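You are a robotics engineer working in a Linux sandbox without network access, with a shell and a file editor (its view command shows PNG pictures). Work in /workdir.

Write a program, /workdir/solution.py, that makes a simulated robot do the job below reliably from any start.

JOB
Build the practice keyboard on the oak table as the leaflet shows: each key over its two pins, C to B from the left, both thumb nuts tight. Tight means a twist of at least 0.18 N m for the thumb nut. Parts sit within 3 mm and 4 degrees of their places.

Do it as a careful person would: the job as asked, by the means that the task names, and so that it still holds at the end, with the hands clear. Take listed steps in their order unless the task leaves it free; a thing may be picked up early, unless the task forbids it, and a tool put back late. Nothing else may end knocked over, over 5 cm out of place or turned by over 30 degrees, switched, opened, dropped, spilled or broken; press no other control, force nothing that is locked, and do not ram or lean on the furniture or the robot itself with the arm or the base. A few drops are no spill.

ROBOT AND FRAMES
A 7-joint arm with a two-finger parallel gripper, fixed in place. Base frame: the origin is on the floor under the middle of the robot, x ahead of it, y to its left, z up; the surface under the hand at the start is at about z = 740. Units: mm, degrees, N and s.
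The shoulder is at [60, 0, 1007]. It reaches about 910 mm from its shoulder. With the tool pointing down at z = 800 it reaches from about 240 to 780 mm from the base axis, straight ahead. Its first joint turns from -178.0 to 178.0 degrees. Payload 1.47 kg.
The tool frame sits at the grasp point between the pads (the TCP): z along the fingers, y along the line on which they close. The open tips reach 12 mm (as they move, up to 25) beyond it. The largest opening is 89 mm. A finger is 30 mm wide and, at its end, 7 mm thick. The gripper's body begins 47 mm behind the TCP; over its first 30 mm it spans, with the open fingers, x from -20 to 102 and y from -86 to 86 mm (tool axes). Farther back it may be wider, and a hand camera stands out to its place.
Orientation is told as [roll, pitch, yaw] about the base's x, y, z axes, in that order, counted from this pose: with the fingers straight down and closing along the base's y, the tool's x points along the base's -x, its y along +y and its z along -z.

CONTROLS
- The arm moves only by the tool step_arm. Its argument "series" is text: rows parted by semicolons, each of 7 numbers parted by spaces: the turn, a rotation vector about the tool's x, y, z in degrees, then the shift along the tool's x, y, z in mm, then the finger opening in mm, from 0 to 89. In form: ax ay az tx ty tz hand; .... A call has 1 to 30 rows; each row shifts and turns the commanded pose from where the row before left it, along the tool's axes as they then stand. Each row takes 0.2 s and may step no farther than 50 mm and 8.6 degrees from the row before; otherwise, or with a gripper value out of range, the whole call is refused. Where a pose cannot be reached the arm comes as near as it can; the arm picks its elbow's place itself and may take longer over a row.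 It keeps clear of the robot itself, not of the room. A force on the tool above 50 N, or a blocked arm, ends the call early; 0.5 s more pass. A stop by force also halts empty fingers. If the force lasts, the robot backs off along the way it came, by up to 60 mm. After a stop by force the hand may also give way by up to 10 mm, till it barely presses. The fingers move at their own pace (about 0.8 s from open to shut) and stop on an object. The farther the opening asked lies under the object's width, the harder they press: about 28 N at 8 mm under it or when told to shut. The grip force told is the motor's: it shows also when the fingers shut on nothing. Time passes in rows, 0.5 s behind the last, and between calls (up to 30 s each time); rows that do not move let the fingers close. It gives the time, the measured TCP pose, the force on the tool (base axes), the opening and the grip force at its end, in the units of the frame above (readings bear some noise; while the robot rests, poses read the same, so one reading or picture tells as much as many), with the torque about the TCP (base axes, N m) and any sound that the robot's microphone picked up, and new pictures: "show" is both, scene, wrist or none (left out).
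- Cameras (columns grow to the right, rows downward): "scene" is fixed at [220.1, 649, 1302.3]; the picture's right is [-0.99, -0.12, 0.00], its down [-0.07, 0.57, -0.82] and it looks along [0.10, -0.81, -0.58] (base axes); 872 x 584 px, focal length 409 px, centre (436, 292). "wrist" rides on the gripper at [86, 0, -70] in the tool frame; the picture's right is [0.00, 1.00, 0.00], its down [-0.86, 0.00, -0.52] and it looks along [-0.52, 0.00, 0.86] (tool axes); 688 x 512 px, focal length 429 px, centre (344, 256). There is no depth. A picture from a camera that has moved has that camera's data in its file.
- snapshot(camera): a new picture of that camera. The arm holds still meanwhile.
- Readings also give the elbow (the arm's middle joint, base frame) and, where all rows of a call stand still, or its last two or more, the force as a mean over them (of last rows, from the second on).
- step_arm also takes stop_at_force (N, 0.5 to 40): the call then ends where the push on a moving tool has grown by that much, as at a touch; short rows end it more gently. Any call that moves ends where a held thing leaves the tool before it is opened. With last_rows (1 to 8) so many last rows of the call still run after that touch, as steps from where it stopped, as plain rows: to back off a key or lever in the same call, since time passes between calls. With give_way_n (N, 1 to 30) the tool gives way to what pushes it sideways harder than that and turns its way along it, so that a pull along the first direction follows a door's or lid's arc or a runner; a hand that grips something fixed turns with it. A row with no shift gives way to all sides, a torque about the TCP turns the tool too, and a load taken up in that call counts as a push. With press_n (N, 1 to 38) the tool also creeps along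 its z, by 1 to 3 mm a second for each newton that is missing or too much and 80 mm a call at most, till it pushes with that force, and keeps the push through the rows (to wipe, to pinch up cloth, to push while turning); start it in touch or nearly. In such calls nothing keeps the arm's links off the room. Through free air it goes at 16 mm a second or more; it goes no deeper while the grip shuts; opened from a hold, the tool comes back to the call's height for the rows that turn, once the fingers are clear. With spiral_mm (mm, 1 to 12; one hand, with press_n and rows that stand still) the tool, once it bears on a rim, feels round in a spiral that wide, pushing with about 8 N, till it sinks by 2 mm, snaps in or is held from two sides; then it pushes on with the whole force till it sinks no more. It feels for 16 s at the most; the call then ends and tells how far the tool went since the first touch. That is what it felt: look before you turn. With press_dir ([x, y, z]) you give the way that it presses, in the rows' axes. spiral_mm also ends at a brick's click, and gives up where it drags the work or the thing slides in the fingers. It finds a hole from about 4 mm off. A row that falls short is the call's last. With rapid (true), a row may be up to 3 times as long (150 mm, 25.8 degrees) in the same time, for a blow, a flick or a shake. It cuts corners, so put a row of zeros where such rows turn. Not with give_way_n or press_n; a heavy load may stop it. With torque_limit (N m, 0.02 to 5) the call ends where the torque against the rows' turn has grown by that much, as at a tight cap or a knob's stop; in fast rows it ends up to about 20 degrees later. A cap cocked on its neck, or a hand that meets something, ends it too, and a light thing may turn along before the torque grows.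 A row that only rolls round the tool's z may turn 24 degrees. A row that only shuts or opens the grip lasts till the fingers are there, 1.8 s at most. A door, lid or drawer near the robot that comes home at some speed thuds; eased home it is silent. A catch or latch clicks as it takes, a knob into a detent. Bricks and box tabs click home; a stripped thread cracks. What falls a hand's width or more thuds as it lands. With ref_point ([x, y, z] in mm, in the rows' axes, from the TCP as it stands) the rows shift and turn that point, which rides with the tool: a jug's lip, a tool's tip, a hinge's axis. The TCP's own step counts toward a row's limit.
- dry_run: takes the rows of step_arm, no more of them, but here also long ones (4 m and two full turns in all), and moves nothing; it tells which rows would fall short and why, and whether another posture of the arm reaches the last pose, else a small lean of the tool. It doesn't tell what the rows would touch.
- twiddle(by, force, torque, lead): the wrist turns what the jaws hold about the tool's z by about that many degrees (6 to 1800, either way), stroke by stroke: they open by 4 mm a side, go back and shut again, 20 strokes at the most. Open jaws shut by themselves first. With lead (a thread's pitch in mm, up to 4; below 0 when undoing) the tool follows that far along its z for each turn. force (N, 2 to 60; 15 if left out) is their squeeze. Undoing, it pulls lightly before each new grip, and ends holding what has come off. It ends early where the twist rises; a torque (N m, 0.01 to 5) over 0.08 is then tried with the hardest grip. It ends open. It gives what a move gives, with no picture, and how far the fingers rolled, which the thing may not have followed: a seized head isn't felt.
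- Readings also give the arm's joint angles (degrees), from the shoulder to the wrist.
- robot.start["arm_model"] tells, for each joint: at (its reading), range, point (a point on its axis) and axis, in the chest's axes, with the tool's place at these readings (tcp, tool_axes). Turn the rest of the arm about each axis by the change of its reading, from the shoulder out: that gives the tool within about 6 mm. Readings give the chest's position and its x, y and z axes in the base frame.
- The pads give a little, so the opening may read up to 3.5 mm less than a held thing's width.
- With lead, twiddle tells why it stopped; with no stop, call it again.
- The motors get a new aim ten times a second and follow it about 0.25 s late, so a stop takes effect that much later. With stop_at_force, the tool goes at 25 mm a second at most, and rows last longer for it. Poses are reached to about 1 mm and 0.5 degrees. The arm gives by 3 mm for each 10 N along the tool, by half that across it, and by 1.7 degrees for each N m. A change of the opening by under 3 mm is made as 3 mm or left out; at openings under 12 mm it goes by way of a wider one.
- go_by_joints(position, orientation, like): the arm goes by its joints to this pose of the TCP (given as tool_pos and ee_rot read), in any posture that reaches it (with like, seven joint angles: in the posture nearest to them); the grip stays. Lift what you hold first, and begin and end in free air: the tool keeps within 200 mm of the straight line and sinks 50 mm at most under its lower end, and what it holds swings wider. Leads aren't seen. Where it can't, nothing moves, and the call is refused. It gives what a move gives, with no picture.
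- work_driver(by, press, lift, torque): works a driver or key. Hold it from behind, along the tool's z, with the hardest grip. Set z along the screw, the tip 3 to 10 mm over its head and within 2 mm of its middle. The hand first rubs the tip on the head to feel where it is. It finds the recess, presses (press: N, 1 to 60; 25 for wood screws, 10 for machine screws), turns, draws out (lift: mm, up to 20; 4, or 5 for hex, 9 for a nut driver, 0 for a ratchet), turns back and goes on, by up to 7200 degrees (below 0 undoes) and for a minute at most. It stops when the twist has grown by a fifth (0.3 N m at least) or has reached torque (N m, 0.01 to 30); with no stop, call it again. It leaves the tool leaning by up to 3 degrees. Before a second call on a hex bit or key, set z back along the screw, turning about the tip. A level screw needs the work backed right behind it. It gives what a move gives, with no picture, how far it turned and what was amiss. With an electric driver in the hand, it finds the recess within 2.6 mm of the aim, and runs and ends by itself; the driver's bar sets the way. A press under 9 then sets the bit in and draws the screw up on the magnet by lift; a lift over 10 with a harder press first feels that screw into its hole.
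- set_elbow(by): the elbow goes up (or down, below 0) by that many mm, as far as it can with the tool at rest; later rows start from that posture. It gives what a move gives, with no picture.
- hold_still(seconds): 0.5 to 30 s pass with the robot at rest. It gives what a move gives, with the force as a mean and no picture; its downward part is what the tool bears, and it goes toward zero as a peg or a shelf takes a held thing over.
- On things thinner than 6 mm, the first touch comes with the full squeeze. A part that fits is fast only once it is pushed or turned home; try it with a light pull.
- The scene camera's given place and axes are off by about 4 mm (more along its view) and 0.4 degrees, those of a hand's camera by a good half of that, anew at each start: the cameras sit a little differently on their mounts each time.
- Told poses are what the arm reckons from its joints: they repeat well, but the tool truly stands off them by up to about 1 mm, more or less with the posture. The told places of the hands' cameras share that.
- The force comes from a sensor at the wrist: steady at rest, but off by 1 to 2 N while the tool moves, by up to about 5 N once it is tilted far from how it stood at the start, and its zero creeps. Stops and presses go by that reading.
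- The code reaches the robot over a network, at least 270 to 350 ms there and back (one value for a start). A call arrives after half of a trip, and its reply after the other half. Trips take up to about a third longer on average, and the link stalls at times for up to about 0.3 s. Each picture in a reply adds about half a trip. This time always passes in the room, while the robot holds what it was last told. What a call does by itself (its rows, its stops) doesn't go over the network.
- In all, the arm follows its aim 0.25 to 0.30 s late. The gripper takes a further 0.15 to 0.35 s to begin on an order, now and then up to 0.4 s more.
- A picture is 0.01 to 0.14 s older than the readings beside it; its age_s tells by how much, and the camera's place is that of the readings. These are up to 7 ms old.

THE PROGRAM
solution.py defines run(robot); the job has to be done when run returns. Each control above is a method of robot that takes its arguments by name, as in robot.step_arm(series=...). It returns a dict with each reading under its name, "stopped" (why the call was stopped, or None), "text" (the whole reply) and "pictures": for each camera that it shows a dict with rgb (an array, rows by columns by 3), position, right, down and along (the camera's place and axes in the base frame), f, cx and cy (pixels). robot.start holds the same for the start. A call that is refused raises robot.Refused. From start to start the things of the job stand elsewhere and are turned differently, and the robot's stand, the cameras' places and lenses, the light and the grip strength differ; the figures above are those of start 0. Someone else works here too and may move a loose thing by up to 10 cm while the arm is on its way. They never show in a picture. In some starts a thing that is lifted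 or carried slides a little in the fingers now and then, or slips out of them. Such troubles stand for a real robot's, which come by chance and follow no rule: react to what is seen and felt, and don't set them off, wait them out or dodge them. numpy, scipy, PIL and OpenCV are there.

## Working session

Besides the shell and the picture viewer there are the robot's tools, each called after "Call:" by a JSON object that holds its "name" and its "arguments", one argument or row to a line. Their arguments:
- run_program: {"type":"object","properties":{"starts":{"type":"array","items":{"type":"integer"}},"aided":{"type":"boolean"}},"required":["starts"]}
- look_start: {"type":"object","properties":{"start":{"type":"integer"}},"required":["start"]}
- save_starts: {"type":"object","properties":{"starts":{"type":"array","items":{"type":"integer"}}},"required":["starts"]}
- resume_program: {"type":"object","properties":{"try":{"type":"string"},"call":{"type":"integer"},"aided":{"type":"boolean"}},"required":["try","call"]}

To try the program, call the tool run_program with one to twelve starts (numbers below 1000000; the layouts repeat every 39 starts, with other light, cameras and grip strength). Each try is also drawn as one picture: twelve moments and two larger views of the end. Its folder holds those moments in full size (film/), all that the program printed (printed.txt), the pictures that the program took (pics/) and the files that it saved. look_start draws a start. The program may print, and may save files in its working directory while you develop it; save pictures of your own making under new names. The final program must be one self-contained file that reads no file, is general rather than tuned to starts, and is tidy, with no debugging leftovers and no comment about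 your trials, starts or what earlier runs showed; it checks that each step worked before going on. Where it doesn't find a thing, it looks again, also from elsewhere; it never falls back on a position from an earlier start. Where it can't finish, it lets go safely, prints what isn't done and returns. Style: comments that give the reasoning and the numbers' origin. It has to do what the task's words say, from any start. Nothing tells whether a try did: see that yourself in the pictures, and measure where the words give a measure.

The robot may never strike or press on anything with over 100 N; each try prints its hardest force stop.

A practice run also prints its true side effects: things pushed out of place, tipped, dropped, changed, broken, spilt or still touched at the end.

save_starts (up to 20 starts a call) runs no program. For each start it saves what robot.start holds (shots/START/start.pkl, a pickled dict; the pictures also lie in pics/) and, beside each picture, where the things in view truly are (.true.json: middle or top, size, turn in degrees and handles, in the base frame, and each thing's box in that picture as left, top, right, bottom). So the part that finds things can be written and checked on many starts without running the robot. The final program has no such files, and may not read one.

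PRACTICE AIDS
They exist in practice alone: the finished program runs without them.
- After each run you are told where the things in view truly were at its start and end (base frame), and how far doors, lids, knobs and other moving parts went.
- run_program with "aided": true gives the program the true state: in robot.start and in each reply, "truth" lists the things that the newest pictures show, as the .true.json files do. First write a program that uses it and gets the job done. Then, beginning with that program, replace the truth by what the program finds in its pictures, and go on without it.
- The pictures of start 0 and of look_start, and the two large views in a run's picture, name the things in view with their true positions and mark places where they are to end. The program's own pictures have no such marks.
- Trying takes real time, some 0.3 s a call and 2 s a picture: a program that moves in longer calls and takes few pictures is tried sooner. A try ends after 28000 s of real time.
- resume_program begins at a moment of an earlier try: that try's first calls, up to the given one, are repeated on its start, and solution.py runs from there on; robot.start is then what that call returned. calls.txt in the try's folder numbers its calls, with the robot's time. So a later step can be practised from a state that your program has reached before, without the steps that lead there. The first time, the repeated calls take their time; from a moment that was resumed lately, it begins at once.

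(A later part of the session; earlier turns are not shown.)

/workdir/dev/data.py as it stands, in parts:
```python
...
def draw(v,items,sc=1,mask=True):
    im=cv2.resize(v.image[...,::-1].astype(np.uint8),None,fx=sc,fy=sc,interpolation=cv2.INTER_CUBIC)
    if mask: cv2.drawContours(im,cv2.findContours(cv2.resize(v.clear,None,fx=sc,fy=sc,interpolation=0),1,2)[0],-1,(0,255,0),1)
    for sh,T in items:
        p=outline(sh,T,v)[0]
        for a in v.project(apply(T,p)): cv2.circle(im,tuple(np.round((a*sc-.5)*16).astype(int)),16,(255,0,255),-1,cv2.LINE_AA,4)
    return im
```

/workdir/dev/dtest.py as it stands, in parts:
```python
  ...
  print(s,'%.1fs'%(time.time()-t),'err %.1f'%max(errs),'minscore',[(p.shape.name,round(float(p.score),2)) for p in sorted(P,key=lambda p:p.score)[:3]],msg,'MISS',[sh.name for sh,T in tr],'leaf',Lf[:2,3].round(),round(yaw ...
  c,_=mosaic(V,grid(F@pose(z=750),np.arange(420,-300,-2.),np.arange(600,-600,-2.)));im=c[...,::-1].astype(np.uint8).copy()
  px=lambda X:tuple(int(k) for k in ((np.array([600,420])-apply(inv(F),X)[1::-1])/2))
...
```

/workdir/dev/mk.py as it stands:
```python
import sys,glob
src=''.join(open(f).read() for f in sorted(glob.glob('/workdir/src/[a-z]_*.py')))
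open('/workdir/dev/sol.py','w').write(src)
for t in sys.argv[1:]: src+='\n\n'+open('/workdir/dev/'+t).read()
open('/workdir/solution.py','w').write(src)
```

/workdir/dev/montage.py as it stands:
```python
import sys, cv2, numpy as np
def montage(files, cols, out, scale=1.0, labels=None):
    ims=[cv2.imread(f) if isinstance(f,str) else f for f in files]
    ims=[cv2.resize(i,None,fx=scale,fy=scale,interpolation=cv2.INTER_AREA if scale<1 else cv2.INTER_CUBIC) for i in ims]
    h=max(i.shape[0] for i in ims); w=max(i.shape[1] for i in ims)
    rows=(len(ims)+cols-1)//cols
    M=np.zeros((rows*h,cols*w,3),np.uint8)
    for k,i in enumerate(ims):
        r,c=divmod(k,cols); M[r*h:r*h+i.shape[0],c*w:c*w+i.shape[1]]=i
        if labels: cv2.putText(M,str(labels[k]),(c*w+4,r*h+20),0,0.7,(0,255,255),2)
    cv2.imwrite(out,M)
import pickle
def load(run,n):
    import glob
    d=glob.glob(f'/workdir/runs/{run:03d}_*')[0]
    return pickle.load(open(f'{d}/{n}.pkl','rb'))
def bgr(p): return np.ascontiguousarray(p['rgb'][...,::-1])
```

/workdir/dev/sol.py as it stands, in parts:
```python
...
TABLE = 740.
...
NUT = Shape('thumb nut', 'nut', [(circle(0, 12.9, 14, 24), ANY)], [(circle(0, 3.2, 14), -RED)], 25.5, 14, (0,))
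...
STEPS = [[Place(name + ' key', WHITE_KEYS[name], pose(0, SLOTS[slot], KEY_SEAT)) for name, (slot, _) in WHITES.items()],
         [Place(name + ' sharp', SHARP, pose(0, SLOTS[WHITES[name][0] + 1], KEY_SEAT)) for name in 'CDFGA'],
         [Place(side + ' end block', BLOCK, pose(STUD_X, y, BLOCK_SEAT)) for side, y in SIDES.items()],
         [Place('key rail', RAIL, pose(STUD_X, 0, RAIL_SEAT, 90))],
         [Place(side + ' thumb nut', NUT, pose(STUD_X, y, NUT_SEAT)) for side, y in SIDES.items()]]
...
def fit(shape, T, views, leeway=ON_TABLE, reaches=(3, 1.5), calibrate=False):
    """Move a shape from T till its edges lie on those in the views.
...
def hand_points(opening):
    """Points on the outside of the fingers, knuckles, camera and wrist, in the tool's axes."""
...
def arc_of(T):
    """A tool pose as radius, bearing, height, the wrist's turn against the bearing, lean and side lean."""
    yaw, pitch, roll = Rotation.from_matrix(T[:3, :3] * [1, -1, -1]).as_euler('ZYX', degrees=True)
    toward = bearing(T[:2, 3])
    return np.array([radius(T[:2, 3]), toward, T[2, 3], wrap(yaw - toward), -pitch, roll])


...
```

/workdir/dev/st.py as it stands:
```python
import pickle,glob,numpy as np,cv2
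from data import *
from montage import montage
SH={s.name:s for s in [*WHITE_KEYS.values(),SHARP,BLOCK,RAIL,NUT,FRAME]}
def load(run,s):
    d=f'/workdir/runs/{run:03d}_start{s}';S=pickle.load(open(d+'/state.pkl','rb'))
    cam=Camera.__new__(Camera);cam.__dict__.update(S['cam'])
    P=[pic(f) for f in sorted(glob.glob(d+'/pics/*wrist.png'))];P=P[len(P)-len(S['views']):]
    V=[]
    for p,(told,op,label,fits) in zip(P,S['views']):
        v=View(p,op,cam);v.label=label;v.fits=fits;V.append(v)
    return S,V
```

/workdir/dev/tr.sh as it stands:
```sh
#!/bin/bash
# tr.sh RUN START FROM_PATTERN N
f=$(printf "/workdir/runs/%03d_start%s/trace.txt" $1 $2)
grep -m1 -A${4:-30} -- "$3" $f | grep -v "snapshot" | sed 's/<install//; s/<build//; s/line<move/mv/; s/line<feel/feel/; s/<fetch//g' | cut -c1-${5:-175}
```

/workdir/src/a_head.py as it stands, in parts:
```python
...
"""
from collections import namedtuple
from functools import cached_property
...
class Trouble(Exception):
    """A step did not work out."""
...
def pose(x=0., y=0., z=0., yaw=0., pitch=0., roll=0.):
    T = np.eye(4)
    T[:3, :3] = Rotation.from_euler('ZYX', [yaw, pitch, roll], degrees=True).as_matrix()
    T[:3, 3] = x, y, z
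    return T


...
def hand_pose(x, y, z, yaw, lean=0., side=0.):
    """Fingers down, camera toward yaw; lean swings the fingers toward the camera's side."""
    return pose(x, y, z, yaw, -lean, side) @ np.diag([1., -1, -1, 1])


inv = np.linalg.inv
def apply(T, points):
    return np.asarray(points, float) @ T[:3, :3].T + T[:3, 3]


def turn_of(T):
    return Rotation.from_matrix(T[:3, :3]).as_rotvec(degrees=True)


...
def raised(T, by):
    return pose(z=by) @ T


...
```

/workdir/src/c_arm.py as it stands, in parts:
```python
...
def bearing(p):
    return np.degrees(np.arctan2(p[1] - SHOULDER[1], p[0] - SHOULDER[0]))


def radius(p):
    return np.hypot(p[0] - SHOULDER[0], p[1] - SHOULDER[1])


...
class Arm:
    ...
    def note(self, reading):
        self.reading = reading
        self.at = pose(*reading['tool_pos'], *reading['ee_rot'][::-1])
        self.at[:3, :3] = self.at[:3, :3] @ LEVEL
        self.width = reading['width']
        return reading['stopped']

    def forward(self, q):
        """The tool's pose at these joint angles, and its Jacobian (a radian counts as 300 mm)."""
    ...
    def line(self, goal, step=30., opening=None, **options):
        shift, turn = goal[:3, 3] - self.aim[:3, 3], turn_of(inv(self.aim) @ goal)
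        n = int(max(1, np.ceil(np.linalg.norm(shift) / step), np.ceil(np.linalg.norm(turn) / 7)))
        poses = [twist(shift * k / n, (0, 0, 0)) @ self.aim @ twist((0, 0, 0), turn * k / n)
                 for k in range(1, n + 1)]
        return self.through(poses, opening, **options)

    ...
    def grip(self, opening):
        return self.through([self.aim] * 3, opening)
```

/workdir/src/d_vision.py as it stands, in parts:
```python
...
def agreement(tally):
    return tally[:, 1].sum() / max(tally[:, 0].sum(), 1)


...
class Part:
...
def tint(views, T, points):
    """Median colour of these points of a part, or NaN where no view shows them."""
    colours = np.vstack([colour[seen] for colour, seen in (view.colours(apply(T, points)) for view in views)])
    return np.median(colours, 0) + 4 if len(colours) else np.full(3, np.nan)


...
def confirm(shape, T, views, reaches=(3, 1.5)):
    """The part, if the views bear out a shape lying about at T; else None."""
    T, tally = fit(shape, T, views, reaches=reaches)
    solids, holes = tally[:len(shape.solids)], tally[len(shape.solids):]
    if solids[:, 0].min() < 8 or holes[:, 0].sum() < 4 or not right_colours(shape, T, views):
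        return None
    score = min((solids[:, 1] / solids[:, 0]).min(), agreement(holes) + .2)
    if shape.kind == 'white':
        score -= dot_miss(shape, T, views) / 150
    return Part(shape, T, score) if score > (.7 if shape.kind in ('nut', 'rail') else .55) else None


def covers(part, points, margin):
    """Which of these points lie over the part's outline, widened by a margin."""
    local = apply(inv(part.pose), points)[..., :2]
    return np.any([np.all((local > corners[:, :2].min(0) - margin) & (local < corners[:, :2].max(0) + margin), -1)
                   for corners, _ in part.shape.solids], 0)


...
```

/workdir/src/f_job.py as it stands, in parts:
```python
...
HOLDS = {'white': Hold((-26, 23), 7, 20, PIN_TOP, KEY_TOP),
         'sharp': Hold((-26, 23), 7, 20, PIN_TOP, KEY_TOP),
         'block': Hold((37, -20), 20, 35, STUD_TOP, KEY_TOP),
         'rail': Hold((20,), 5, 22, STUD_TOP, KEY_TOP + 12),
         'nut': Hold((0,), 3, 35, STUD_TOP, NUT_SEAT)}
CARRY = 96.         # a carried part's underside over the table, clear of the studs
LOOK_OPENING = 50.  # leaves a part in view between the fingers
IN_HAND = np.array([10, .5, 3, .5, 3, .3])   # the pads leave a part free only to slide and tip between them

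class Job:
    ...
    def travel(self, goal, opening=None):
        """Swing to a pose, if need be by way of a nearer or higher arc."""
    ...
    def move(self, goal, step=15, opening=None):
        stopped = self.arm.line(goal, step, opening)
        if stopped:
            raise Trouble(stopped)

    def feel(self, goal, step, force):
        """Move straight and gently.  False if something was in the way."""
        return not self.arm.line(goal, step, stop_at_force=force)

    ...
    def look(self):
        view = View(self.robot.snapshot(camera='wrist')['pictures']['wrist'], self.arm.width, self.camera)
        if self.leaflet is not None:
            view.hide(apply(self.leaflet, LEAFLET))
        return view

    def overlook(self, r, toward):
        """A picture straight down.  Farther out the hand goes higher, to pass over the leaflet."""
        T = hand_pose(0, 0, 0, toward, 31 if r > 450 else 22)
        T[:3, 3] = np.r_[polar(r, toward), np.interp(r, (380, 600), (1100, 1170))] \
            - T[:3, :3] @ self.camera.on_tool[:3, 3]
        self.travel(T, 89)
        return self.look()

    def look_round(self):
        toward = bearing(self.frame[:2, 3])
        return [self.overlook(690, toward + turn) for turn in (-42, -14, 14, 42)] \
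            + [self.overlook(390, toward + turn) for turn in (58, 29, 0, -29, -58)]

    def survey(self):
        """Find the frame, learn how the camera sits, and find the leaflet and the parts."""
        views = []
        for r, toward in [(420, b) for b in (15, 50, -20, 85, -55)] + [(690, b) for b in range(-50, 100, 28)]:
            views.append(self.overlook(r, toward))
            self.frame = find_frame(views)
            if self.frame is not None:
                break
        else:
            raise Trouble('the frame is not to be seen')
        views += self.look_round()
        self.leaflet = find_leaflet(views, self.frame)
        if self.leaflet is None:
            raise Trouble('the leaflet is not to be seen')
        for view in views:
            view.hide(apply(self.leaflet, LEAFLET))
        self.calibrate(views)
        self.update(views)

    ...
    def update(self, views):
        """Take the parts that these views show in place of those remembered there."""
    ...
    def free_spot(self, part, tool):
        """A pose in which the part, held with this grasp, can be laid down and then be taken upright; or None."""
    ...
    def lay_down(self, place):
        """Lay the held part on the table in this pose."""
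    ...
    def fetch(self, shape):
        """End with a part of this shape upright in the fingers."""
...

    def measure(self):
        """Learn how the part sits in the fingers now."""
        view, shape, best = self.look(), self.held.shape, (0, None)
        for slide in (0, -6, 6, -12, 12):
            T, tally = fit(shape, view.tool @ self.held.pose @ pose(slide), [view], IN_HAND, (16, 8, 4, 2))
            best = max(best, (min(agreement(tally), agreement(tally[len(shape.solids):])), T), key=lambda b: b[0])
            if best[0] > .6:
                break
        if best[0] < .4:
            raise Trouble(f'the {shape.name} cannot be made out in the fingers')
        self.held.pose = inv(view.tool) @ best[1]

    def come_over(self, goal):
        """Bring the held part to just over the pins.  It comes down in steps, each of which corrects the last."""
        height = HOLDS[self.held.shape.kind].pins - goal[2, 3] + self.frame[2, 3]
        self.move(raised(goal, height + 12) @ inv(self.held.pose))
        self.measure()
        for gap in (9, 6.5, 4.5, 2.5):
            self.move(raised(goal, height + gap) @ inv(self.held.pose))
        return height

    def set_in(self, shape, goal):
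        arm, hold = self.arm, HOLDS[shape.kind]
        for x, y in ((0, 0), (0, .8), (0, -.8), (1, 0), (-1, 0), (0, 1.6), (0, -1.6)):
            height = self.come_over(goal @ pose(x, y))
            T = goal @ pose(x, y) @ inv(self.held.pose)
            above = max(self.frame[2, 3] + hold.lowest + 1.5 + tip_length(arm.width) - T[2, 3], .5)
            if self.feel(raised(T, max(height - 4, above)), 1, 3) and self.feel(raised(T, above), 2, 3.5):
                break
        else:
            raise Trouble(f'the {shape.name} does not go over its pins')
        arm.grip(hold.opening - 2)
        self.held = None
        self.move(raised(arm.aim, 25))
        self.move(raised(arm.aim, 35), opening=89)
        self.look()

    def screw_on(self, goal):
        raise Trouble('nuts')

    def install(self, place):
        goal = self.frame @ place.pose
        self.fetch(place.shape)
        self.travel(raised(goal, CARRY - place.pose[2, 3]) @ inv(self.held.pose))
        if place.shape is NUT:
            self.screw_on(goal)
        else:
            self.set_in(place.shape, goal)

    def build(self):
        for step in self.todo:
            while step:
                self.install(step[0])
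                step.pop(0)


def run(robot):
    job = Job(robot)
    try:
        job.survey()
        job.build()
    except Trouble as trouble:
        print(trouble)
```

```bash
cd /workdir/src; cat > ../dev/ed.py <<'E'
def sub(f,a,b):
    f='/workdir/src/'+f;s=open(f).read();assert s.count(a)==1,(f,s.count(a),a);open(f,'w').write(s.replace(a,b))
def between(f,a,b,new):
    """replace from the start of a up to the start of b (None: end of file)"""
    f='/workdir/src/'+f;s=open(f).read();assert s.count(a)==1,(f,s.count(a),a);i=s.index(a);j=s.index(b,i+1) if b else len(s);open(f,'w').write(s[:i]+new+s[j:])
E
cd ../dev; python - <<'E'
from ed import *
sub('d_vision.py',"score = min((solids[:, 1] / solids[:, 0]).min(), agreement(holes) + .2)","score = min(agreement(solids), (solids[:, 1] / solids[:, 0]).min() + .2, agreement(holes) + .25)")
sub('d_vision.py',"else .55) else None","else .5) else None")
sub('a_head.py',"import namedtuple","import Counter, namedtuple")
between('f_job.py',"    def look_round(self):","    def survey",'''    def look_round(self, shift=0):
        """Two arcs of overlapping pictures that cover the table on both sides of the frame."""
        toward = bearing(self.frame[:2, 3]) + shift
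        return [self.overlook(690, toward + turn) for turn in (-42, -14, 14, 42)] \\
            + [self.overlook(390, toward + turn) for turn in (58, 29, 0, -29, -58)]

''')
between('f_job.py',"    def screw_on",None,'''    def screw_on(self, goal):
        raise Trouble('nuts')

    def install(self, place):
        goal = self.frame @ place.pose
        self.fetch(place.shape)
        if place.shape is NUT:   # any turn will do, so the wrist takes the middle of its range
            goal = goal @ pose(yaw=-arc_of(goal @ inv(self.held.pose))[3])
        self.travel(raised(goal, CARRY - place.pose[2, 3]) @ inv(self.held.pose))
        if place.shape is NUT:
            self.screw_on(goal)
        else:
            self.set_in(place.shape, goal)

    # ---- when something has gone wrong

    def let_go(self):
        """Draw the hand back.  What it still holds is laid on the table."""
        arm = self.arm
        if arm.width < 5:
            self.held = None
        if not self.held:
            arm.grip(min(arm.width + 8, 89))
        arm.line(arm.aim @ pose(z=min(arm.aim[2, 3] - TABLE - CARRY - 40, 0)), 15)
        if self.held:
            spot = self.free_spot(self.held, inv(self.held.pose))
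            if spot is None:
                raise Trouble(f'there is no room to lay the {self.held.shape.name} down')
            self.lay_down(spot)

    def recover(self, shape, attempt):
        """Look again: first where the hand was, then all round, and each time from elsewhere."""
        here = self.arm.at[:2, 3]
        self.let_go()
        r = np.clip(radius(here) + 30, 360, 700)
        self.update([self.overlook(r, bearing(here) + turn) for turn in (-9, 9)])
        if not any(part.shape is shape for part in self.loose):
            self.update(self.look_round((14, -14, 0)[attempt % 3]))

    def build(self):
        for step in self.todo:
            failures = Counter()
            while step:
                # A part that has failed twice waits for the rest of its step, which also makes room on the table.
                place = min(step, key=lambda place: failures[place.name] // 2)
                try:
                    self.install(place)
                    step.remove(place)
                except Trouble:
                    failures[place.name] += 1
                    if failures[place.name] == 6:
                        raise
                    self.recover(place.shape, failures[place.name])


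def run(robot):
    job = Job(robot)
    try:
        job.survey()
        job.build()
    except Trouble as trouble:
        print(trouble)
''')
E
cat > e3.py <<'E'
def _screw(self,goal):
    arm=self.arm;height=self.come_over(goal);T=goal@inv(self.held.pose)
    self.feel(raised(T,height-8),1,3)
    def show(o): arm.note(o);arm.aim=arm.at;print(o['text'].split('chest axes')[-1][-420:].split('\n',1)[-1],'z',round(arm.at[2,3]-T[2,3],2),o['moment'],o['wrist_force'],o['width'])
    print('z',arm.at[2,3]-T[2,3]);self.look()
    for k in range(4):
        show(self.robot.twiddle(by=1440,force=15,torque=.26,lead=1));self.look()
    raise SystemExit
Job.screw_on=_screw
E
python mk.py; sed -i 's/pose(z=750)/pose(z=10)/' dtest.py; python dtest.py | cut -c1-200; grep "==" ../runs/009_start1/trace.txt | tail -1
```

```text
1 3.0s err 2.0 minscore [('sharp', 0.61), ('sharp', 0.68), ('F key', 0.83)] ['+thumb nut[ 439. -280.] 1.00'] MISS [] leaf [190. -67.] -8
3 4.4s err 1.1 minscore [('D key', 0.73), ('F key', 0.77), ('sharp', 0.78)] ['+thumb nut[ 416. -325.] 1.00'] MISS ['sharp', 'sharp', 'thumb nut'] leaf [200.   5.] 0
6 4.3s err 1.5 minscore [('B key', 0.67), ('key rail', 0.75), ('A key', 0.75)] ['+thumb nut[666.  43.] 1.00'] MISS [] leaf [175. -26.] -2
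9 4.0s err 2.2 minscore [('sharp', 0.7), ('E key', 0.7), ('sharp', 0.7)] ['+thumb nut[685.  37.] 1.00'] MISS [] leaf [208. -12.] 5
12 3.8s err 1.0 minscore [('sharp', 0.69), ('A key', 0.79), ('G key', 0.8)] ['+thumb nut[ 455. -411.] 1.00'] MISS ['sharp'] leaf [222. -13.] 3
14 4.9s err 1.7 minscore [('B key', 0.77), ('key rail', 0.78), ('E key', 0.85)] ['+thumb nut[650.  39.] 1.00'] MISS [] leaf [201. -89.] -1
17 5.8s err 1.4 minscore [('sharp', 0.73), ('sharp', 0.8), ('sharp', 0.8)] ['+thumb nut[656.  22.] 0.97'] MISS [] leaf [201.  59.] -6
19 3.5s err 1.1 minscore [('B key', 0.69), ('G key', 0.72), ('sharp', 0.77)] ['+thumb nut[ 443. -433.] 1.00'] MISS ['sharp', 'sharp'] leaf [173.   3.] 1
24 4.8s err 2.1 minscore [('A key', 0.63), ('F key', 0.72), ('sharp', 0.79)] ['+thumb nut[ 478. -339.] 1.00'] MISS ['sharp'] leaf [190.  58.] -2
30 3.2s err 1.4 minscore [('sharp', 0.81), ('A key', 0.81), ('G key', 0.82)] ['+thumb nut[ 419. -379.] 1.00'] MISS ['sharp'] leaf [198.  67.] 2
33 4.7s err 1.7 minscore [('D key', 0.72), ('B key', 0.73), ('F key', 0.84)] ['+thumb nut[803. 175.] 1.00'] MISS [] leaf [181.  44.] -2
36 4.4s err 7.7 minscore [('D key', 0.69), ('F key', 0.73), ('end block', 0.76)] ['+thumb nut[641. 101.] 1.00'] MISS [] leaf [198.  88.] 1
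== A sharp at call 272
```

```bash
cd /workdir/dev; sed -i 's/    raise SystemExit/    self.todo[-1][1:]=[]/' e3.py; python res.py 9 1 272 e3.py
```

```text
(no output)
```

Call:
{"name": "resume_program", "arguments": {
  "try": "009_start1",
  "call": 272
}}

```text
start 1: the program ran to its end; ended at 883 s after 149 calls; force stops 0; side effects: none; picture: runs/010_start1/film.png
truly, at the start (base frame, mm): red dot key middle [479.0, 404.0, 749.0], turned -4.0 degrees; orange dot key middle [669.0, 419.0, 749.0], turned -8.0 degrees; yellow dot key middle [306.0, 432.0, 749.0], turned -4.0 degrees; green dot key middle [540.0, 416.0, 749.0], turned 0.0 degrees; blue dot key middle [376.0, 403.0, 749.0], turned -3.0 degrees; purple dot key middle [599.0, 435.0, 749.0], turned 2.0 degrees; pink dot key middle [424.0, 412.0, 749.0], turned 1.0 degrees; sharp key middle [322.0, -148.0, 755.0], turned 174.0 degrees; sharp key middle [363.0, -126.0, 755.0], turned -180.0 degrees; sharp key middle [399.0, -144.0, 755.0], turned 178.0 degrees; sharp key middle [447.0, -131.0, 755.0], turned -172.0 degrees; sharp key middle [492.0, -126.0, 755.0], turned -180.0 degrees; end block middle [542.0, -148.0, 756.0], turned -178.0 degrees; end block middle [608.0, -153.0, 756.0], turned -6.0 degrees; key rail middle [307.0, 164.0, 747.0], turned -87.0 degrees; thumb nut middle [314.0, -293.0, 747.0], turned -100.0 degrees
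truly, at the end (base frame, mm): red dot key middle [498.0, 191.0, 778.0], turned -90.0 degrees; orange dot key middle [497.0, 167.0, 778.0], turned -90.0 degrees; yellow dot key middle [498.0, 144.0, 778.0], turned -90.0 degrees; green dot key middle [497.0, 121.0, 778.0], turned -90.0 degrees; blue dot key middle [498.0, 97.0, 778.0], turned -90.0 degrees; purple dot key middle [498.0, 74.0, 778.0], turned -91.0 degrees; pink dot key middle [498.0, 50.0, 778.0], turned -90.0 degrees; sharp key middle [523.0, 182.0, 784.0], turned -90.0 degrees; sharp key middle [523.0, 59.0, 784.0], turned -90.0 degrees; sharp key middle [523.0, 153.0, 784.0], turned -90.0 degrees; sharp key middle [523.0, 112.0, 784.0], turned -90.0 degrees; sharp key middle [524.0, 86.0, 784.0], turned -91.0 degrees; end block middle [498.0, 219.0, 773.0], turned -90.0 degrees; end block middle [499.0, 23.0, 773.0], turned -90.0 degrees; key rail middle [507.0, 121.0, 796.0], turned 90.0 degrees; thumb nut middle [507.0, 218.0, 810.0], turned -42.0 degrees
z 6.6721132591286505
fingers rolled: 1060.0
strokes: 7 z 3.87 [0.04, -0.01, -0.01] [-0.1, -0.2, -0.3] 38.5
fingers rolled: 900.0
strokes: 6 z 1.47 [0.03, -0.05, -0.01] [-0.4, -0.2, -0.2] 38.5
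fingers rolled: 207.0
strokes: 4
stopped: the twist at the wrist rose to the torque asked for z 1.47 [0.05, -0.03, -0.02] [-0.2, -0.3, -0.2] 38.5
fingers rolled: 59.0
strokes: 4
stopped: the twist at the wrist rose to the torque asked for z 1.07 [0.07, -0.04, -0.02] [-0.4, -0.4, -0.6] 38.5
```

```bash
cd /workdir/dev; grep "TROUBLE\|stopped in" ../runs/010_start1/trace.txt | cut -c1-200; ./tr.sh 10 1 "== left thumb" 40 260 | cut -c1-330; python -c "
from st import *
S,V=load(10,1)
montage([draw(v,[(SH[n],T) for n,T in v.fits[-1:]],mask=False) for v in V[-8:-2]],3,'/workdir/view/m1.png',.8)"
```

```text
   !! TROUBLE no sharp is to be seen fetch<install<build
#334 t564  line<feel<set_in (21.82 98.30 108.65 | -0.11 0.50 -0.00) F -0.3 -0.2 0.2 M -0.02 0.03 -0.01 w 27.9 28.0 q 20 19 4 111 -1 49 25 stopped in row 7: the force on the tool changed by as much as 
#342 t574  line<feel<set_in (21.12 98.40 108.85 | 0.19 0.10 0.10) F -0.6 -0.9 0.4 M -0.04 -0.01 0.02 w 27.9 28.0 q 20 19 4 112 -1 48 25 stopped in row 6: the force on the tool changed by as much as wa
#412 t696  line<feel<install (-13.88 97.57 97.65 | 26.19 0.00 -0.10) F -0.7 -1.2 0.2 M -0.01 -0.03 -0.01 w 25.5 27.6 q 6 16 19 120 -7 44 5 stopped in row 10: the force on the tool changed by as much a
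== left thumb nut at call 396
#397 t671  travel<take (-208.61 -412.64 126.05 | -60.11 0.00 -0.00) F -0.2 -0.1 -0.5 M 0.01 -0.01 -0.01 w 49.5 0.1 q -31 -7 -18 142 -3 44 13
   fit thumb nut confirm<take (-207.52 -412.37 -0.15 | -0.32 0.00 -0.00) moved [0.17 0.38 0.  ] [ 0.    0.   -0.21] [[48, 48], [24, 24]]
#399 t673  mv<take (-207.81 -412.54 78.65 | -60.21 0.00 -0.00) F -0.3 -0.3 -0.5 M 0.04 -0.04 -0.01 w 34.8 0.0 q -30 0 -18 145 0 35 11
#400 t674  mv<take (-207.31 -412.94 64.65 | -60.11 0.00 -0.00) F -0.1 -0.2 -0.2 M 0.03 -0.01 -0.01 w 34.8 0.0 q -30 1 -18 145 1 32 10
#401 t678  feel<take (-207.61 -412.64 28.25 | -60.61 0.00 -0.00) F -0.2 -0.1 -0.3 M 0.01 -0.02 -0.01 w 34.8 0.0 q -30 8 -17 146 5 26 7
#402 t680  grip<take (-207.51 -412.64 28.35 | -60.61 0.00 -0.00) F 0.0 0.0 -0.3 M 0.02 -0.01 -0.01 w 25.5 28.1 q -30 8 -17 146 5 26 7
#403 t681  mv<take (-207.51 -412.24 67.95 | -60.61 0.00 -0.00) F -0.1 0.0 -0.7 M 0.0 -0.01 -0.01 w 25.5 27.9 q -30 1 -18 145 0 33 11
#404 t683  mv<take (-207.70 -412.14 124.55 | -60.11 -0.10 -0.00) F -0.2 -0.2 -0.7 M 0.03 -0.02 -0.01 w 25.5 28.3 q -30 -7 -18 142 -3 43 13
#405 t688  travel (-13.78 99.07 122.75 | 25.69 0.00 0.00) F -0.1 0.0 -0.9 M 0.0 -0.01 -0.01 w 25.5 27.7 q 6 13 20 119 -6 48 4
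#406 t689  mv<come_over (-13.88 97.87 113.95 | 25.69 0.00 -0.10) F 0.0 0.0 -0.4 M 0.01 0.01 -0.01 w 25.5 27.8 q 6 14 20 119 -6 46 5
   fit thumb nut measure<come_over (-13.78 98.05 86.29 | 85.74 0.02 -0.00) moved [ 0.06 -0.15  0.49] [0.1  0.08 0.  ] [[31, 31], [24, 24]]
#408 t691  mv<come_over (-14.38 97.17 111.35 | 26.19 0.00 0.00) F -0.3 -0.2 -1.0 M 0.02 -0.04 0.0 w 25.5 28.0 q 6 14 20 120 -6 46 4
#409 t692  mv<come_over (-13.88 97.67 109.25 | 26.19 0.00 -0.10) F -0.2 0.1 -0.5 M -0.01 -0.02 -0.01 w 25.5 27.8 q 6 14 20 120 -7 46 4
#410 t693  mv<come_over (-13.98 97.87 106.95 | 25.69 0.00 -0.10) F -0.5 0.2 -0.5 M -0.03 -0.06 -0.01 w 25.5 28.1 q 6 15 20 120 -7 45 5
#411 t694  mv<come_over (-14.38 98.57 104.85 | 25.69 0.00 -0.10) F -0.6 -0.2 -0.7 M 0.03 -0.07 -0.01 w 25.5 28.0 q 6 15 20 120 -7 45 5
#412 t696  feel (-13.88 97.57 97.65 | 26.19 0.00 -0.10) F -0.7 -1.2 0.2 M -0.01 -0.03 -0.01 w 25.5 27.6 q 6 16 19 120 -7 44 5 stopped in row 10: the force on the tool changed by as much as was asked; the commanded pose now lies on the r
#414 t761 twiddle install (-14.28 97.87 94.85 | -134.21 -0.70 0.50) F -0.1 -0.2 -0.3 M 0.04 -0.01 -0.01 w 38.5 0.1 q 33 15 -7 120 1 44 159 fingers rolled: 1060.0 strokes: 7
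#416 t823 twiddle install (-13.78 98.07 92.45 | -134.71 -1.30 -0.30) F -0.4 -0.2 -0.2 M 0.03 -0.05 -0.01 w 38.5 0.1 q 34 16 -8 119 3 45 158 fingers rolled: 900.0 strokes: 6
#418 t858 twiddle install (-13.68 98.47 92.45 | 62.39 1.10 0.50) F -0.2 -0.3 -0.2 M 0.05 -0.03 -0.02 w 38.5 0.0 q 9 17 17 119 -7 45 -31 fingers rolled: 207.0 strokes: 4 stopped: the twist at the wrist rose to the torque asked for
#420 t882 twiddle install (-13.98 98.07 92.05 | 0.19 0.80 -0.60) F -0.4 -0.4 -0.6 M 0.07 -0.04 -0.02 w 38.5 0.2 q 17 16 8 119 -3 44 28 fingers rolled: 59.0 strokes: 4 stopped: the twist at the wrist rose to the torque asked for
cpu 3.506531087
```

View /workdir/view/m1.png

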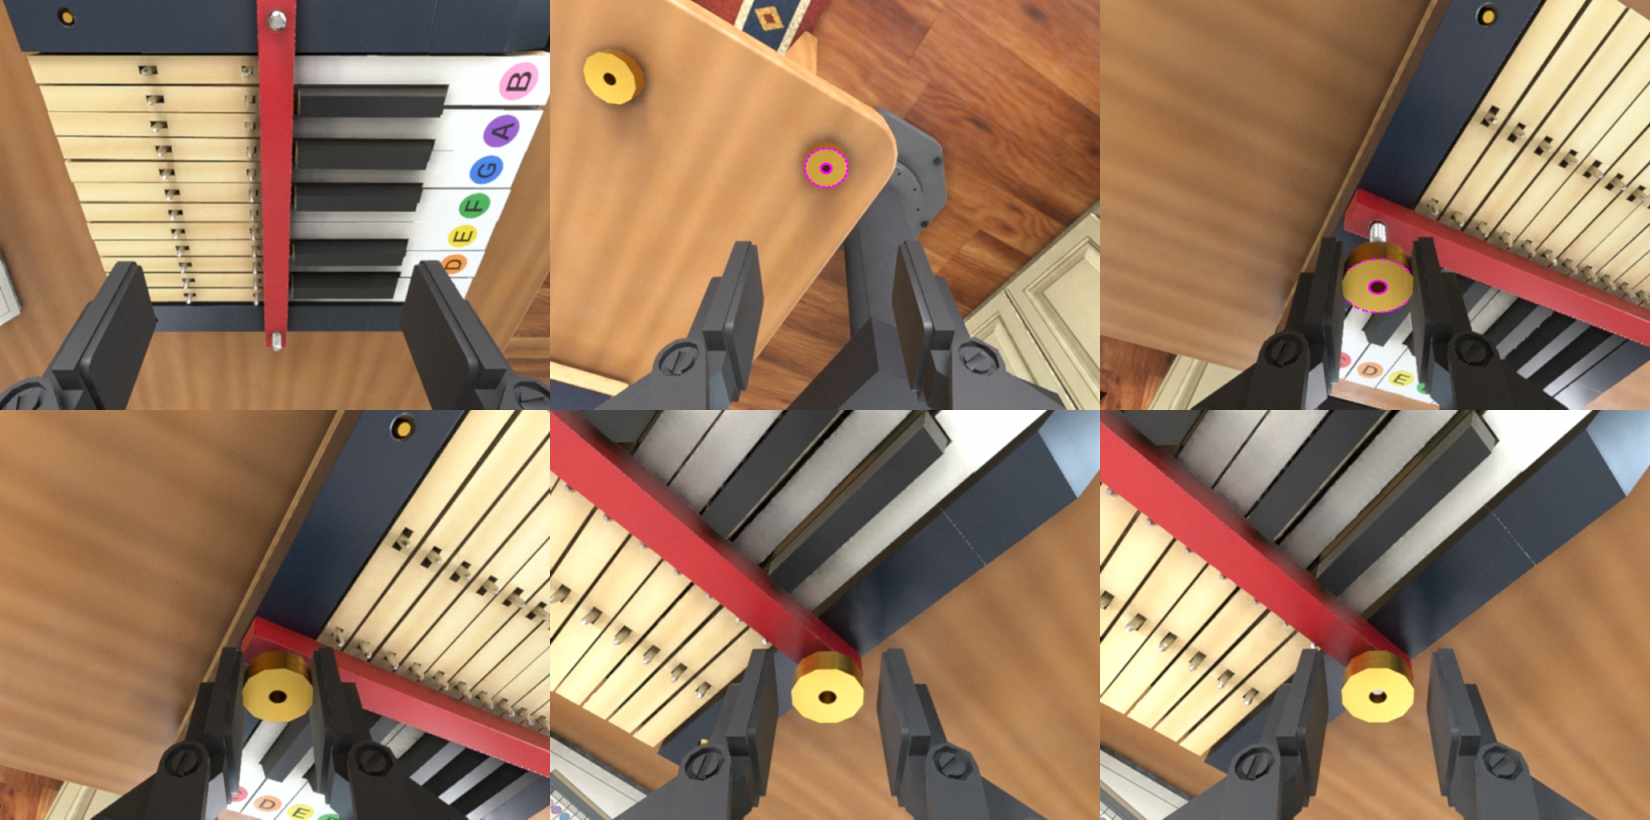

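```bash
cd /workdir/dev; cat > seat.py <<'E'
from st import *
import sys
PL={p.name:p for st in STEPS for p in st}
def seatviews(run,s):
    S,V=load(run,s);F=S['frame'];out=[]
    for k,v in enumerate(V):
        if v.label in('set_in','sits','check_seat'):
            m=[u for u in V[:k] if u.label=='measure'][-1];n,T=m.fits[-1]
            c=[p for p in PL.values() if p.shape.name==n];p=min(c,key=lambda p:np.linalg.norm((F@p.pose-T)[:2,3]))
            out.append((p,F@p.pose,v))
    return out
if __name__=='__main__':
  ims=[]
  for run,s in ((9,1),(10,1)):
    for p,G,v in seatviews(run,s):
        T,t=fit(p.shape,G,[v],[.7,.4,4,.2,2,.4],(8,4,2));D=inv(G)@T
        ends=[[p.shape.front,0,18],[p.shape.back,0,18]]
        print(p.name,D[:3,3].round(1),turn_of(D).round(1),(apply(D,ends)-ends).round(1).tolist(),t.astype(int).tolist())
        ims.append(draw(v,[(p.shape,G)],mask=False))
  montage([ims[k] for k in (0,3,6,8,11,13)],3,'../view/m1.png',.9)
E
python seat.py
```

```text
C key [0.8 0.2 2.3] [-0.  -0.4 -0.1] [[0.7, 0.4, 1.2], [0.7, 0.1, 3.1]] [[114, 114], [61, 61], [14, 8], [20, 20]]
D key [ 0.3 -0.3  2.9] [ 0.  -0.7  0. ] [[0.1, -0.4, 1.0], [0.0, -0.3, 4.2]] [[116, 116], [69, 61], [14, 10], [20, 20]]
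E key [0.8 0.2 2.6] [-0.  -0.5  0.2] [[0.6, -0.3, 1.4], [0.6, 0.6, 3.5]] [[116, 116], [61, 58], [14, 8], [20, 20]]
F key [0.1 0.2 2.6] [-0.  -0.5 -0.1] [[-0.1, 0.5, 1.2], [-0.1, 0.1, 3.5]] [[114, 111], [61, 52], [14, 10], [20, 20]]
G key [0.8 0.1 2.6] [ 0.  -0.6 -0.2] [[0.6, 0.6, 1.0], [0.6, -0.2, 3.8]] [[116, 116], [69, 61], [14, 9], [20, 20]]
A key [0.3 0.  2.5] [ 0.  -0.5 -0. ] [[0.1, 0.1, 1.1], [0.1, -0.0, 3.5]] [[116, 116], [69, 68], [14, 10], [20, 20]]
B key [ 0.7 -0.4  2.4] [ 0.  -0.5 -0.2] [[0.5, 0.0, 1.2], [0.5, -0.7, 3.2]] [[117, 117], [61, 58], [14, 8], [20, 20]]
C sharp [0.2 0.1 3.2] [-0.  -1.7 -0.1] [[-0.3, 0.4, 0.3], [-0.4, -0.1, 6.2]] [[63, 63], [77, 55], [18, 12], [24, 24]]
D sharp [ 0.2 -0.4  3.2] [ 0.  -1.6  0.1] [[-0.2, -0.6, 0.6], [-0.3, -0.2, 6.0]] [[67, 66], [77, 39], [18, 12], [24, 24]]
F sharp [-0.   0.2  1.9] [-0.  -0.8 -0.3] [[-0.3, 0.7, 0.6], [-0.3, -0.4, 3.3]] [[65, 53], [77, 41], [18, 10], [24, 24]]
G sharp [0.2 0.1 1.9] [-0.  -0.8  0.2] [[-0.1, -0.3, 0.6], [-0.1, 0.6, 3.4]] [[66, 63], [77, 55], [18, 14], [24, 24]]
A sharp [0.  0.3 2.6] [-0.  -1.2 -0.2] [[-0.3, 0.7, 0.6], [-0.4, -0.2, 4.8]] [[67, 58], [77, 28], [18, 10], [24, 24]]
left end block [-0.5 -0.5  3.8] [0.  1.2 0.3] [[-0.1, -1.2, 6.5], [-0.1, 0.1, 1.4]] [[184, 128], [24, 3], [24, 14]]
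right end block [0.8 0.8 4.9] [-0.1 -0.1 -0.1] [[0.7, 1.1, 4.7], [0.7, 0.7, 5.1]] [[182, 157], [24, 4], [24, 6]]
key rail [-0.3 -0.3  2.4] [ 0.   1.6 -0. ] [[0.3, -0.2, 5.6], [0.2, -0.3, -0.8]] [[166, 161], [24, 14], [24, 13]]
```

View /workdir/view/m1.png

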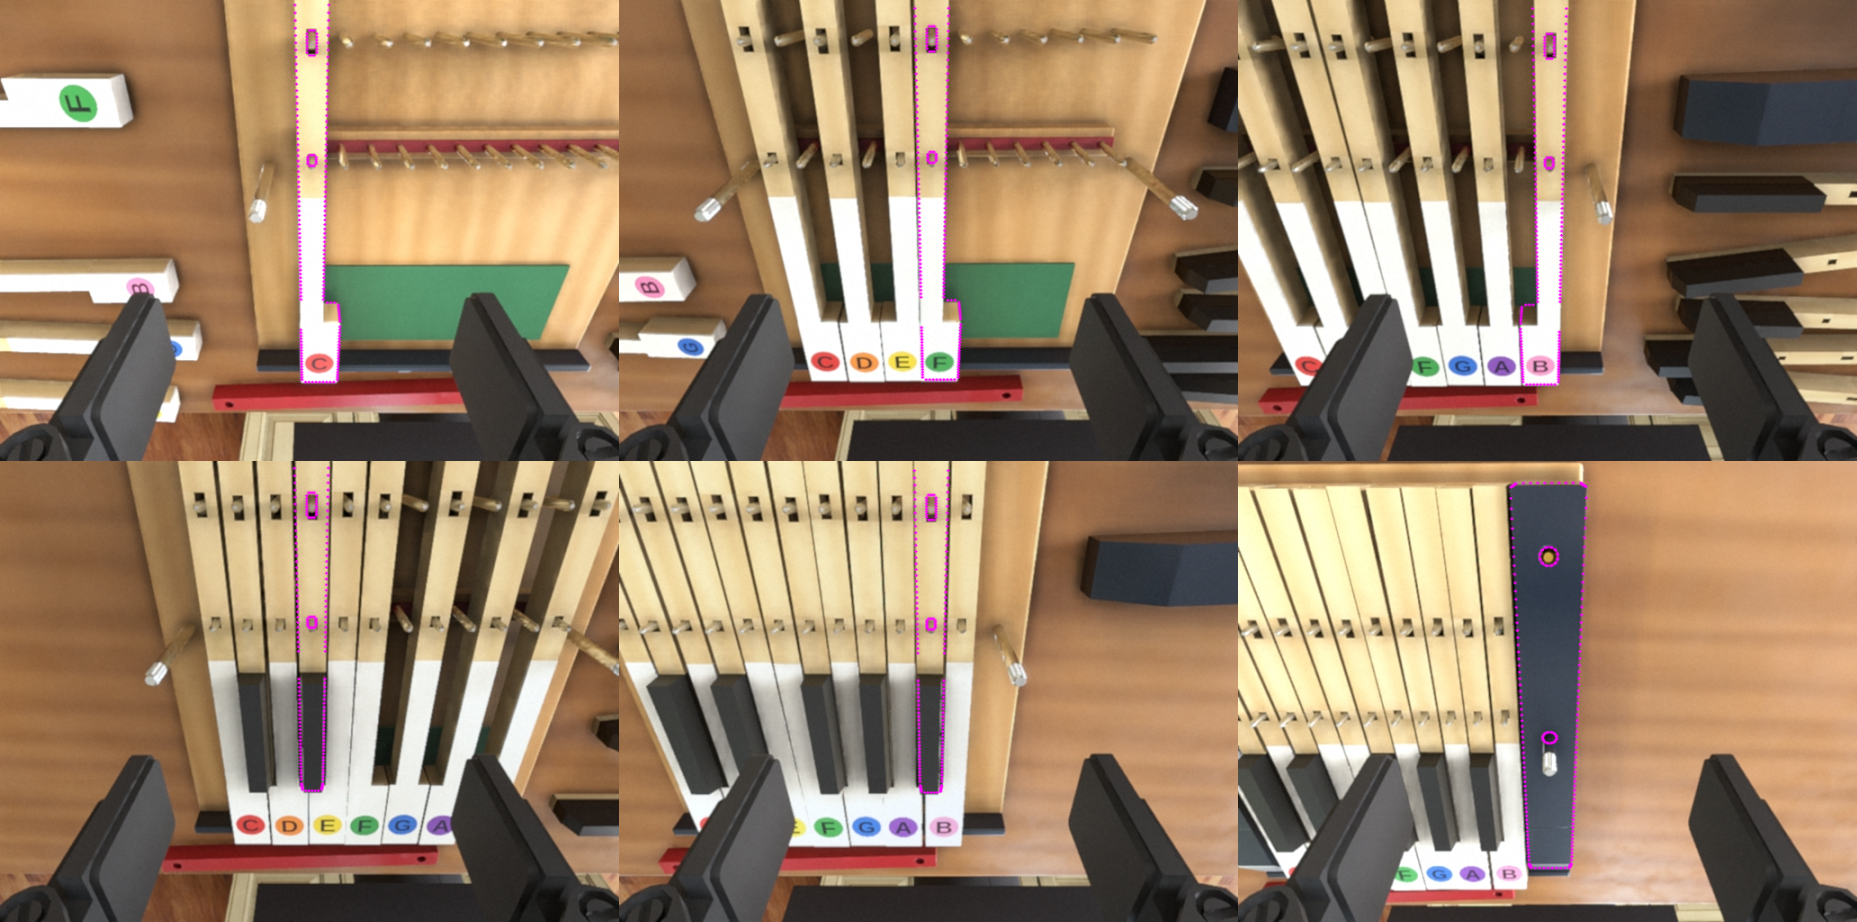

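```bash
cd /workdir/dev; python - <<'E'
from ed import *
sub('d_vision.py',"def covers(part, points, margin):",'''def sits(shape, goal, view):
    """Whether the view, taken from over the back of the frame, shows the part seated at goal."""
    T, tally = fit(shape, goal, [view], [.7, .4, .5, .2, .3, .4], (4, 2))
    if agreement(tally[:len(shape.solids)]) < .5 or np.linalg.norm((T - goal)[:2, 3]) > 2.5:
        return False
    if shape.kind not in ('white', 'sharp'):
        return True
    # A key caught on its neighbour stands high in front, where the slanting view then shows it too far forward.
    y, front, plain = (shape.dot[:, 1].mean(), -148.5, -110) if shape.kind == 'white' else (0, -90.5, -70)
    own, inside, outside = (tint([view], goal, [[x, y + d, shape.height] for d in (-2, 0, 2)])
                            for x in (plain, front + 4.5, front - 7))
    return np.linalg.norm(outside - own) > 2 * np.linalg.norm(inside - own) + 20


def covers(part, points, margin):''')
between('f_job.py',"    def measure(self):","    def install",'''    def measure(self):
        """Learn how the part sits in the fingers now."""
        view, shape, best = self.look(), self.held.shape, (0, None)
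        for slide in (0, -6, 6, -12, 12):
            T, tally = fit(shape, view.tool @ self.held.pose @ pose(slide), [view], IN_HAND, (16, 8, 4, 2))
            best = max(best, (min(agreement(tally), agreement(tally[len(shape.solids):])), T), key=lambda b: b[0])
            if best[0] > .6:
                break
        if best[0] < .4:
            raise Trouble(f'the {shape.name} cannot be made out in the fingers')
        self.held.pose = inv(view.tool) @ best[1]

    def come_over(self, goal):
        """Bring the held part to just over the pins.  Returns how far their tops are above goal."""
        height = self.frame[2, 3] + HOLDS[self.held.shape.kind].pins - goal[2, 3]
        self.move(raised(goal, height + 12) @ inv(self.held.pose))
        self.measure()
        for gap in (9, 6.5, 4.5, 2.5):   # each step corrects the last, with the joints going the way they will go on
            self.move(raised(goal, height + gap) @ inv(self.held.pose))
        return height

    def set_in(self, goal):
        """Lower the held part over its pins as far as the fingers have room, and let it slide home."""
        arm, shape = self.arm, self.held.shape
        hold = HOLDS[shape.kind]
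        for x, y, yaw in NUDGES:
            aim = goal @ pose(x + 23, y, 0, yaw) @ pose(-23)
            height = self.come_over(aim)
            T = aim @ inv(self.held.pose)
            tips = apply(T, hand_points(arm.width))[:, 2].min()
            above = max(self.frame[2, 3] + hold.lowest + 1.5 - tips, .5)
            if not (self.feel(raised(T, max(height - 4, above)), 1, 3) and self.feel(raised(T, above), 2, 3.5)):
                continue
            arm.grip(hold.opening - 2)
            self.held, T = None, raised(T, above)
            self.move(raised(T, 25))
            self.move(raised(T, 60), opening=89)
            if sits(shape, goal, self.look()):
                return
            # It has stuck on the way down, so the fingers can take it again where they left it.
            self.move(raised(T, 25), opening=hold.opening - 2)
            self.feel(T, 2, 3)
            arm.grip(0)
            if arm.width < shape.width - 4:
                raise Trouble(f'the {shape.name} does not sit right and cannot be taken again')
            self.held = Part(shape, inv(T) @ raised(goal, 5))
            self.move(raised(T, 25), 5)
        raise Trouble(f'the {shape.name} does not go over its pins')

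    def screw_on(self, goal):
        raise Trouble('nuts')

''')
sub('f_job.py',"self.set_in(place.shape, goal)","self.set_in(goal)")
sub('f_job.py',"IN_HAND =","NUDGES = ((0, 0, 0), (0, -.8, 0), (0, .8, 0), (1, 0, .3), (-1, 0, -.3), (0, -1.6, 0), (0, 1.6, 0))\nIN_HAND =")
E
cat > e4.py <<'E'
_si=Job.set_in;_yaws={'E key':-.45,'F key':-.8,'G key':-1.1}
def _si2(self,goal):
    global NUDGES
    y=_yaws.get(self.held.shape.name,0);NUDGES=((0,0,y),(0,0,0),(0,0,.3));_si(self,goal)
    if self.held is None and y==-1.1:
        # is the frame loose?
        F=self.frame;self.travel(F@hand_pose(-100,-135,130,0),0);self.move(F@hand_pose(-100,-135,33,0));self.look()
        self.feel(F@hand_pose(-100,-112,33,0),1,14);self.look();self.move(F@hand_pose(-100,-135,33,0));self.move(F@hand_pose(-100,-135,130,0))
        [s.clear() for s in self.todo[1:]];self.todo[0][1:]=[]
Job.set_in=_si2
E
python res.py 9 1 83 e4.py
```

```text
(no output)
```

Call:
{"name": "resume_program", "arguments": {
  "try": "009_start1",
  "call": 83
}}

```text
start 1: the program ran to its end; ended at 280 s after 78 calls; force stops 0; side effects: none; picture: runs/011_start1/film.png
truly, at the start (base frame, mm): red dot key middle [479.0, 404.0, 749.0], turned -4.0 degrees; orange dot key middle [669.0, 419.0, 749.0], turned -8.0 degrees; yellow dot key middle [306.0, 432.0, 749.0], turned -4.0 degrees; green dot key middle [540.0, 416.0, 749.0], turned 0.0 degrees; blue dot key middle [376.0, 403.0, 749.0], turned -3.0 degrees; purple dot key middle [599.0, 435.0, 749.0], turned 2.0 degrees; pink dot key middle [424.0, 412.0, 749.0], turned 1.0 degrees; sharp key middle [322.0, -148.0, 755.0], turned 174.0 degrees; sharp key middle [363.0, -126.0, 755.0], turned -180.0 degrees; sharp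 key middle [399.0, -144.0, 755.0], turned 178.0 degrees; sharp key middle [447.0, -131.0, 755.0], turned -172.0 degrees; sharp key middle [492.0, -126.0, 755.0], turned -180.0 degrees; end block middle [542.0, -148.0, 756.0], turned -178.0 degrees; end block middle [608.0, -153.0, 756.0], turned -6.0 degrees; key rail middle [307.0, 164.0, 747.0], turned -87.0 degrees; thumb nut middle [314.0, -293.0, 747.0], turned -100.0 degrees
truly, at the end (base frame, mm): red dot key middle [499.0, 193.0, 778.0], turned -91.0 degrees; orange dot key middle [498.0, 169.0, 778.0], turned -91.0 degrees; yellow dot key middle [499.0, 146.0, 778.0], turned -91.0 degrees; green dot key middle [498.0, 123.0, 778.0], turned -91.0 degrees; blue dot key middle [498.0, 99.0, 778.0], turned -90.0 degrees; purple dot key middle [599.0, 435.0, 749.0], turned 2.0 degrees; pink dot key middle [424.0, 412.0, 749.0], turned 1.0 degrees; sharp key middle [322.0, -148.0, 755.0], turned 174.0 degrees; sharp key middle [363.0, -126.0, 755.0], turned -180.0 degrees; sharp key middle [399.0, -144.0, 755.0], turned 178.0 degrees; sharp key middle [447.0, -131.0, 755.0], turned -172.0 degrees; sharp key middle [492.0, -126.0, 755.0], turned -180.0 degrees; end block middle [542.0, -148.0, 756.0], turned -178.0 degrees; end block middle [608.0, -153.0, 756.0], turned -6.0 degrees; key rail middle [307.0, 164.0, 747.0], turned -87.0 degrees; thumb nut middle [314.0, -293.0, 747.0], turned -100.0 degrees
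```

```bash
cd /workdir/dev; grep "TROUBLE\|feel<set_in\|==\|sits\|measure<come_over<set_in.* (" ../runs/011_start1/trace.txt | sed 's/<install//; s/<build//' | cut -c1-150; tail -8 ../runs/011_start1/trace.txt | cut -c1-170; python -c "
from st import *
S,V=load(11,1)
montage([v.image[...,::-1].astype(np.uint8) for v in V if v.label in('set_in','_si2')],3,'/workdir/view/m1.png',.8)"
```

```text
== E key at call 83
   fit E key measure<come_over<set_in (0.84 19.58 69.11 | -0.05 0.35 0.07) moved [0.59 0.04 1.12] [-0.01  0.46  0.07] [[89, 89], [0, 0], [24, 24], [32
#99 t179  line<feel<set_in (-27.54 18.90 83.25 | -0.61 -0.50 0.10) F 0.0 -0.1 -1.0 M 0.01 0.04 0.01 w 12.1 27.9 q 0 10 18 131 -5 38 22
#100 t181  line<feel<set_in (-27.04 19.10 74.35 | -0.61 -0.60 0.10) F -0.1 -0.2 -0.7 M 0.02 0.01 0.0 w 12.1 28.2 q 0 11 18 131 -6 37 22
   fit E key sits<set_in (0.11 18.83 29.73 | 0.08 0.16 0.00) moved [0.11 0.09 0.73] [0.   0.16 0.08] [[114, 114], [59, 59], [14, 11], [20, 20]]
== F key at call 104
   fit F key measure<come_over<set_in (-0.39 5.84 68.64 | -0.66 0.32 -0.07) moved [0.05 0.06 0.48] [-0.02  0.45  0.01] [[92, 87], [2, 2], [24, 24], [3
#120 t214  line<feel<set_in (-26.47 5.60 84.25 | -0.71 -0.60 -0.00) F -0.2 0.0 -0.8 M 0.01 0.0 0.0 w 12.1 28.0 q -1 9 18 131 -5 38 20
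#121 t216  line<feel<set_in (-26.27 5.60 74.45 | -1.11 -0.60 0.10) F -0.3 0.0 0.4 M 0.03 -0.06 0.08 w 12.1 27.8 q -1 11 17 132 -5 36 21
   fit F key sits<set_in (-0.05 5.28 29.68 | -0.60 0.17 -0.00) moved [-0.05  0.26  0.68] [-0.    0.17 -0.6 ] [[114, 113], [59, 57], [14, 12], [20, 20]
== G key at call 125
   fit G key measure<come_over<set_in (-0.17 -20.43 69.18 | -0.79 0.21 0.18) moved [0.12 0.08 0.67] [0.02 0.11 0.09] [[85, 85], [2, 2], [24, 24], [32,
#141 t249  line<feel<set_in (-26.52 -21.00 84.15 | -1.51 0.10 -0.00) F 0.4 -1.7 0.2 M -0.02 -0.02 -0.02 w 12.1 27.8 q -5 8 18 132 -4 39 17
#142 t250  line<feel<set_in (-26.22 -21.10 83.75 | -1.31 0.10 0.10) F 0.7 -1.2 -0.4 M -0.01 -0.05 0.05 w 12.1 27.8 q -5 9 18 132 -4 39 17 stopped in r
   fit G key measure<come_over<set_in (-0.29 -20.45 68.05 | -0.02 -0.19 0.21) moved [-0.04 -0.01 -0.1 ] [ 0.02  0.01 -0.03] [[85, 85], [2, 2], [24, 24
#149 t258  line<feel<set_in (-26.12 -21.80 83.75 | -0.11 -0.20 0.10) F -0.2 -0.1 -0.9 M 0.02 0.0 -0.01 w 12.1 27.5 q -5 8 18 132 -4 38 16
#150 t260  line<feel<set_in (-25.62 -21.40 74.75 | -0.11 0.10 -0.30) F -0.2 -0.2 -1.0 M 0.02 -0.01 -0.01 w 12.1 27.8 q -5 10 18 132 -5 37 17
   fit G key sits<set_in (0.17 -21.57 29.68 | 0.04 0.12 -0.02) moved [0.17 0.18 0.68] [-0.02  0.12  0.04] [[114, 114], [67, 65], [14, 11], [20, 20]]
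#155 t268  travel<install<build (-99.75 -134.95 130.65 | 0.09 -0.10 0.10) F -0.1 0.2 -0.4 M -0.01 -0.01 -0.01 w 0.0 22.4 q -12 -12 9 147 3 45 -5
#156 t270  line<move<install (-99.85 -134.75 32.55 | 0.09 0.00 0.10) F -0.1 -0.3 -0.5 M 0.05 -0.01 -0.01 w 0.0 22.9 q -12 3 9 151 -1 25 -1
#157 snapshot look<install<build view 10
#158 t276  line<feel<install (-100.01 -117.25 34.15 | -0.31 -0.10 -0.30) F -0.4 -1.6 1.3 M 0.03 -0.06 -0.01 w 0.0 23.1 q -10 3 10 151 -2 25 2 stopped in row 23: the force
#159 snapshot look<install<build view 11
#160 t278  line<move<install (-99.95 -134.75 31.25 | 0.19 0.40 0.10) F 0.0 0.2 -0.6 M -0.02 0.0 -0.01 w 0.0 22.6 q -12 3 9 151 -1 25 -1
#161 t280  line<move<install (-99.35 -135.36 129.45 | 0.19 0.30 -0.00) F -0.3 0.1 -0.5 M -0.02 -0.04 -0.01 w 0.0 22.6 q -11 -12 9 147 2 45 -4
cpu 0.75289811
```

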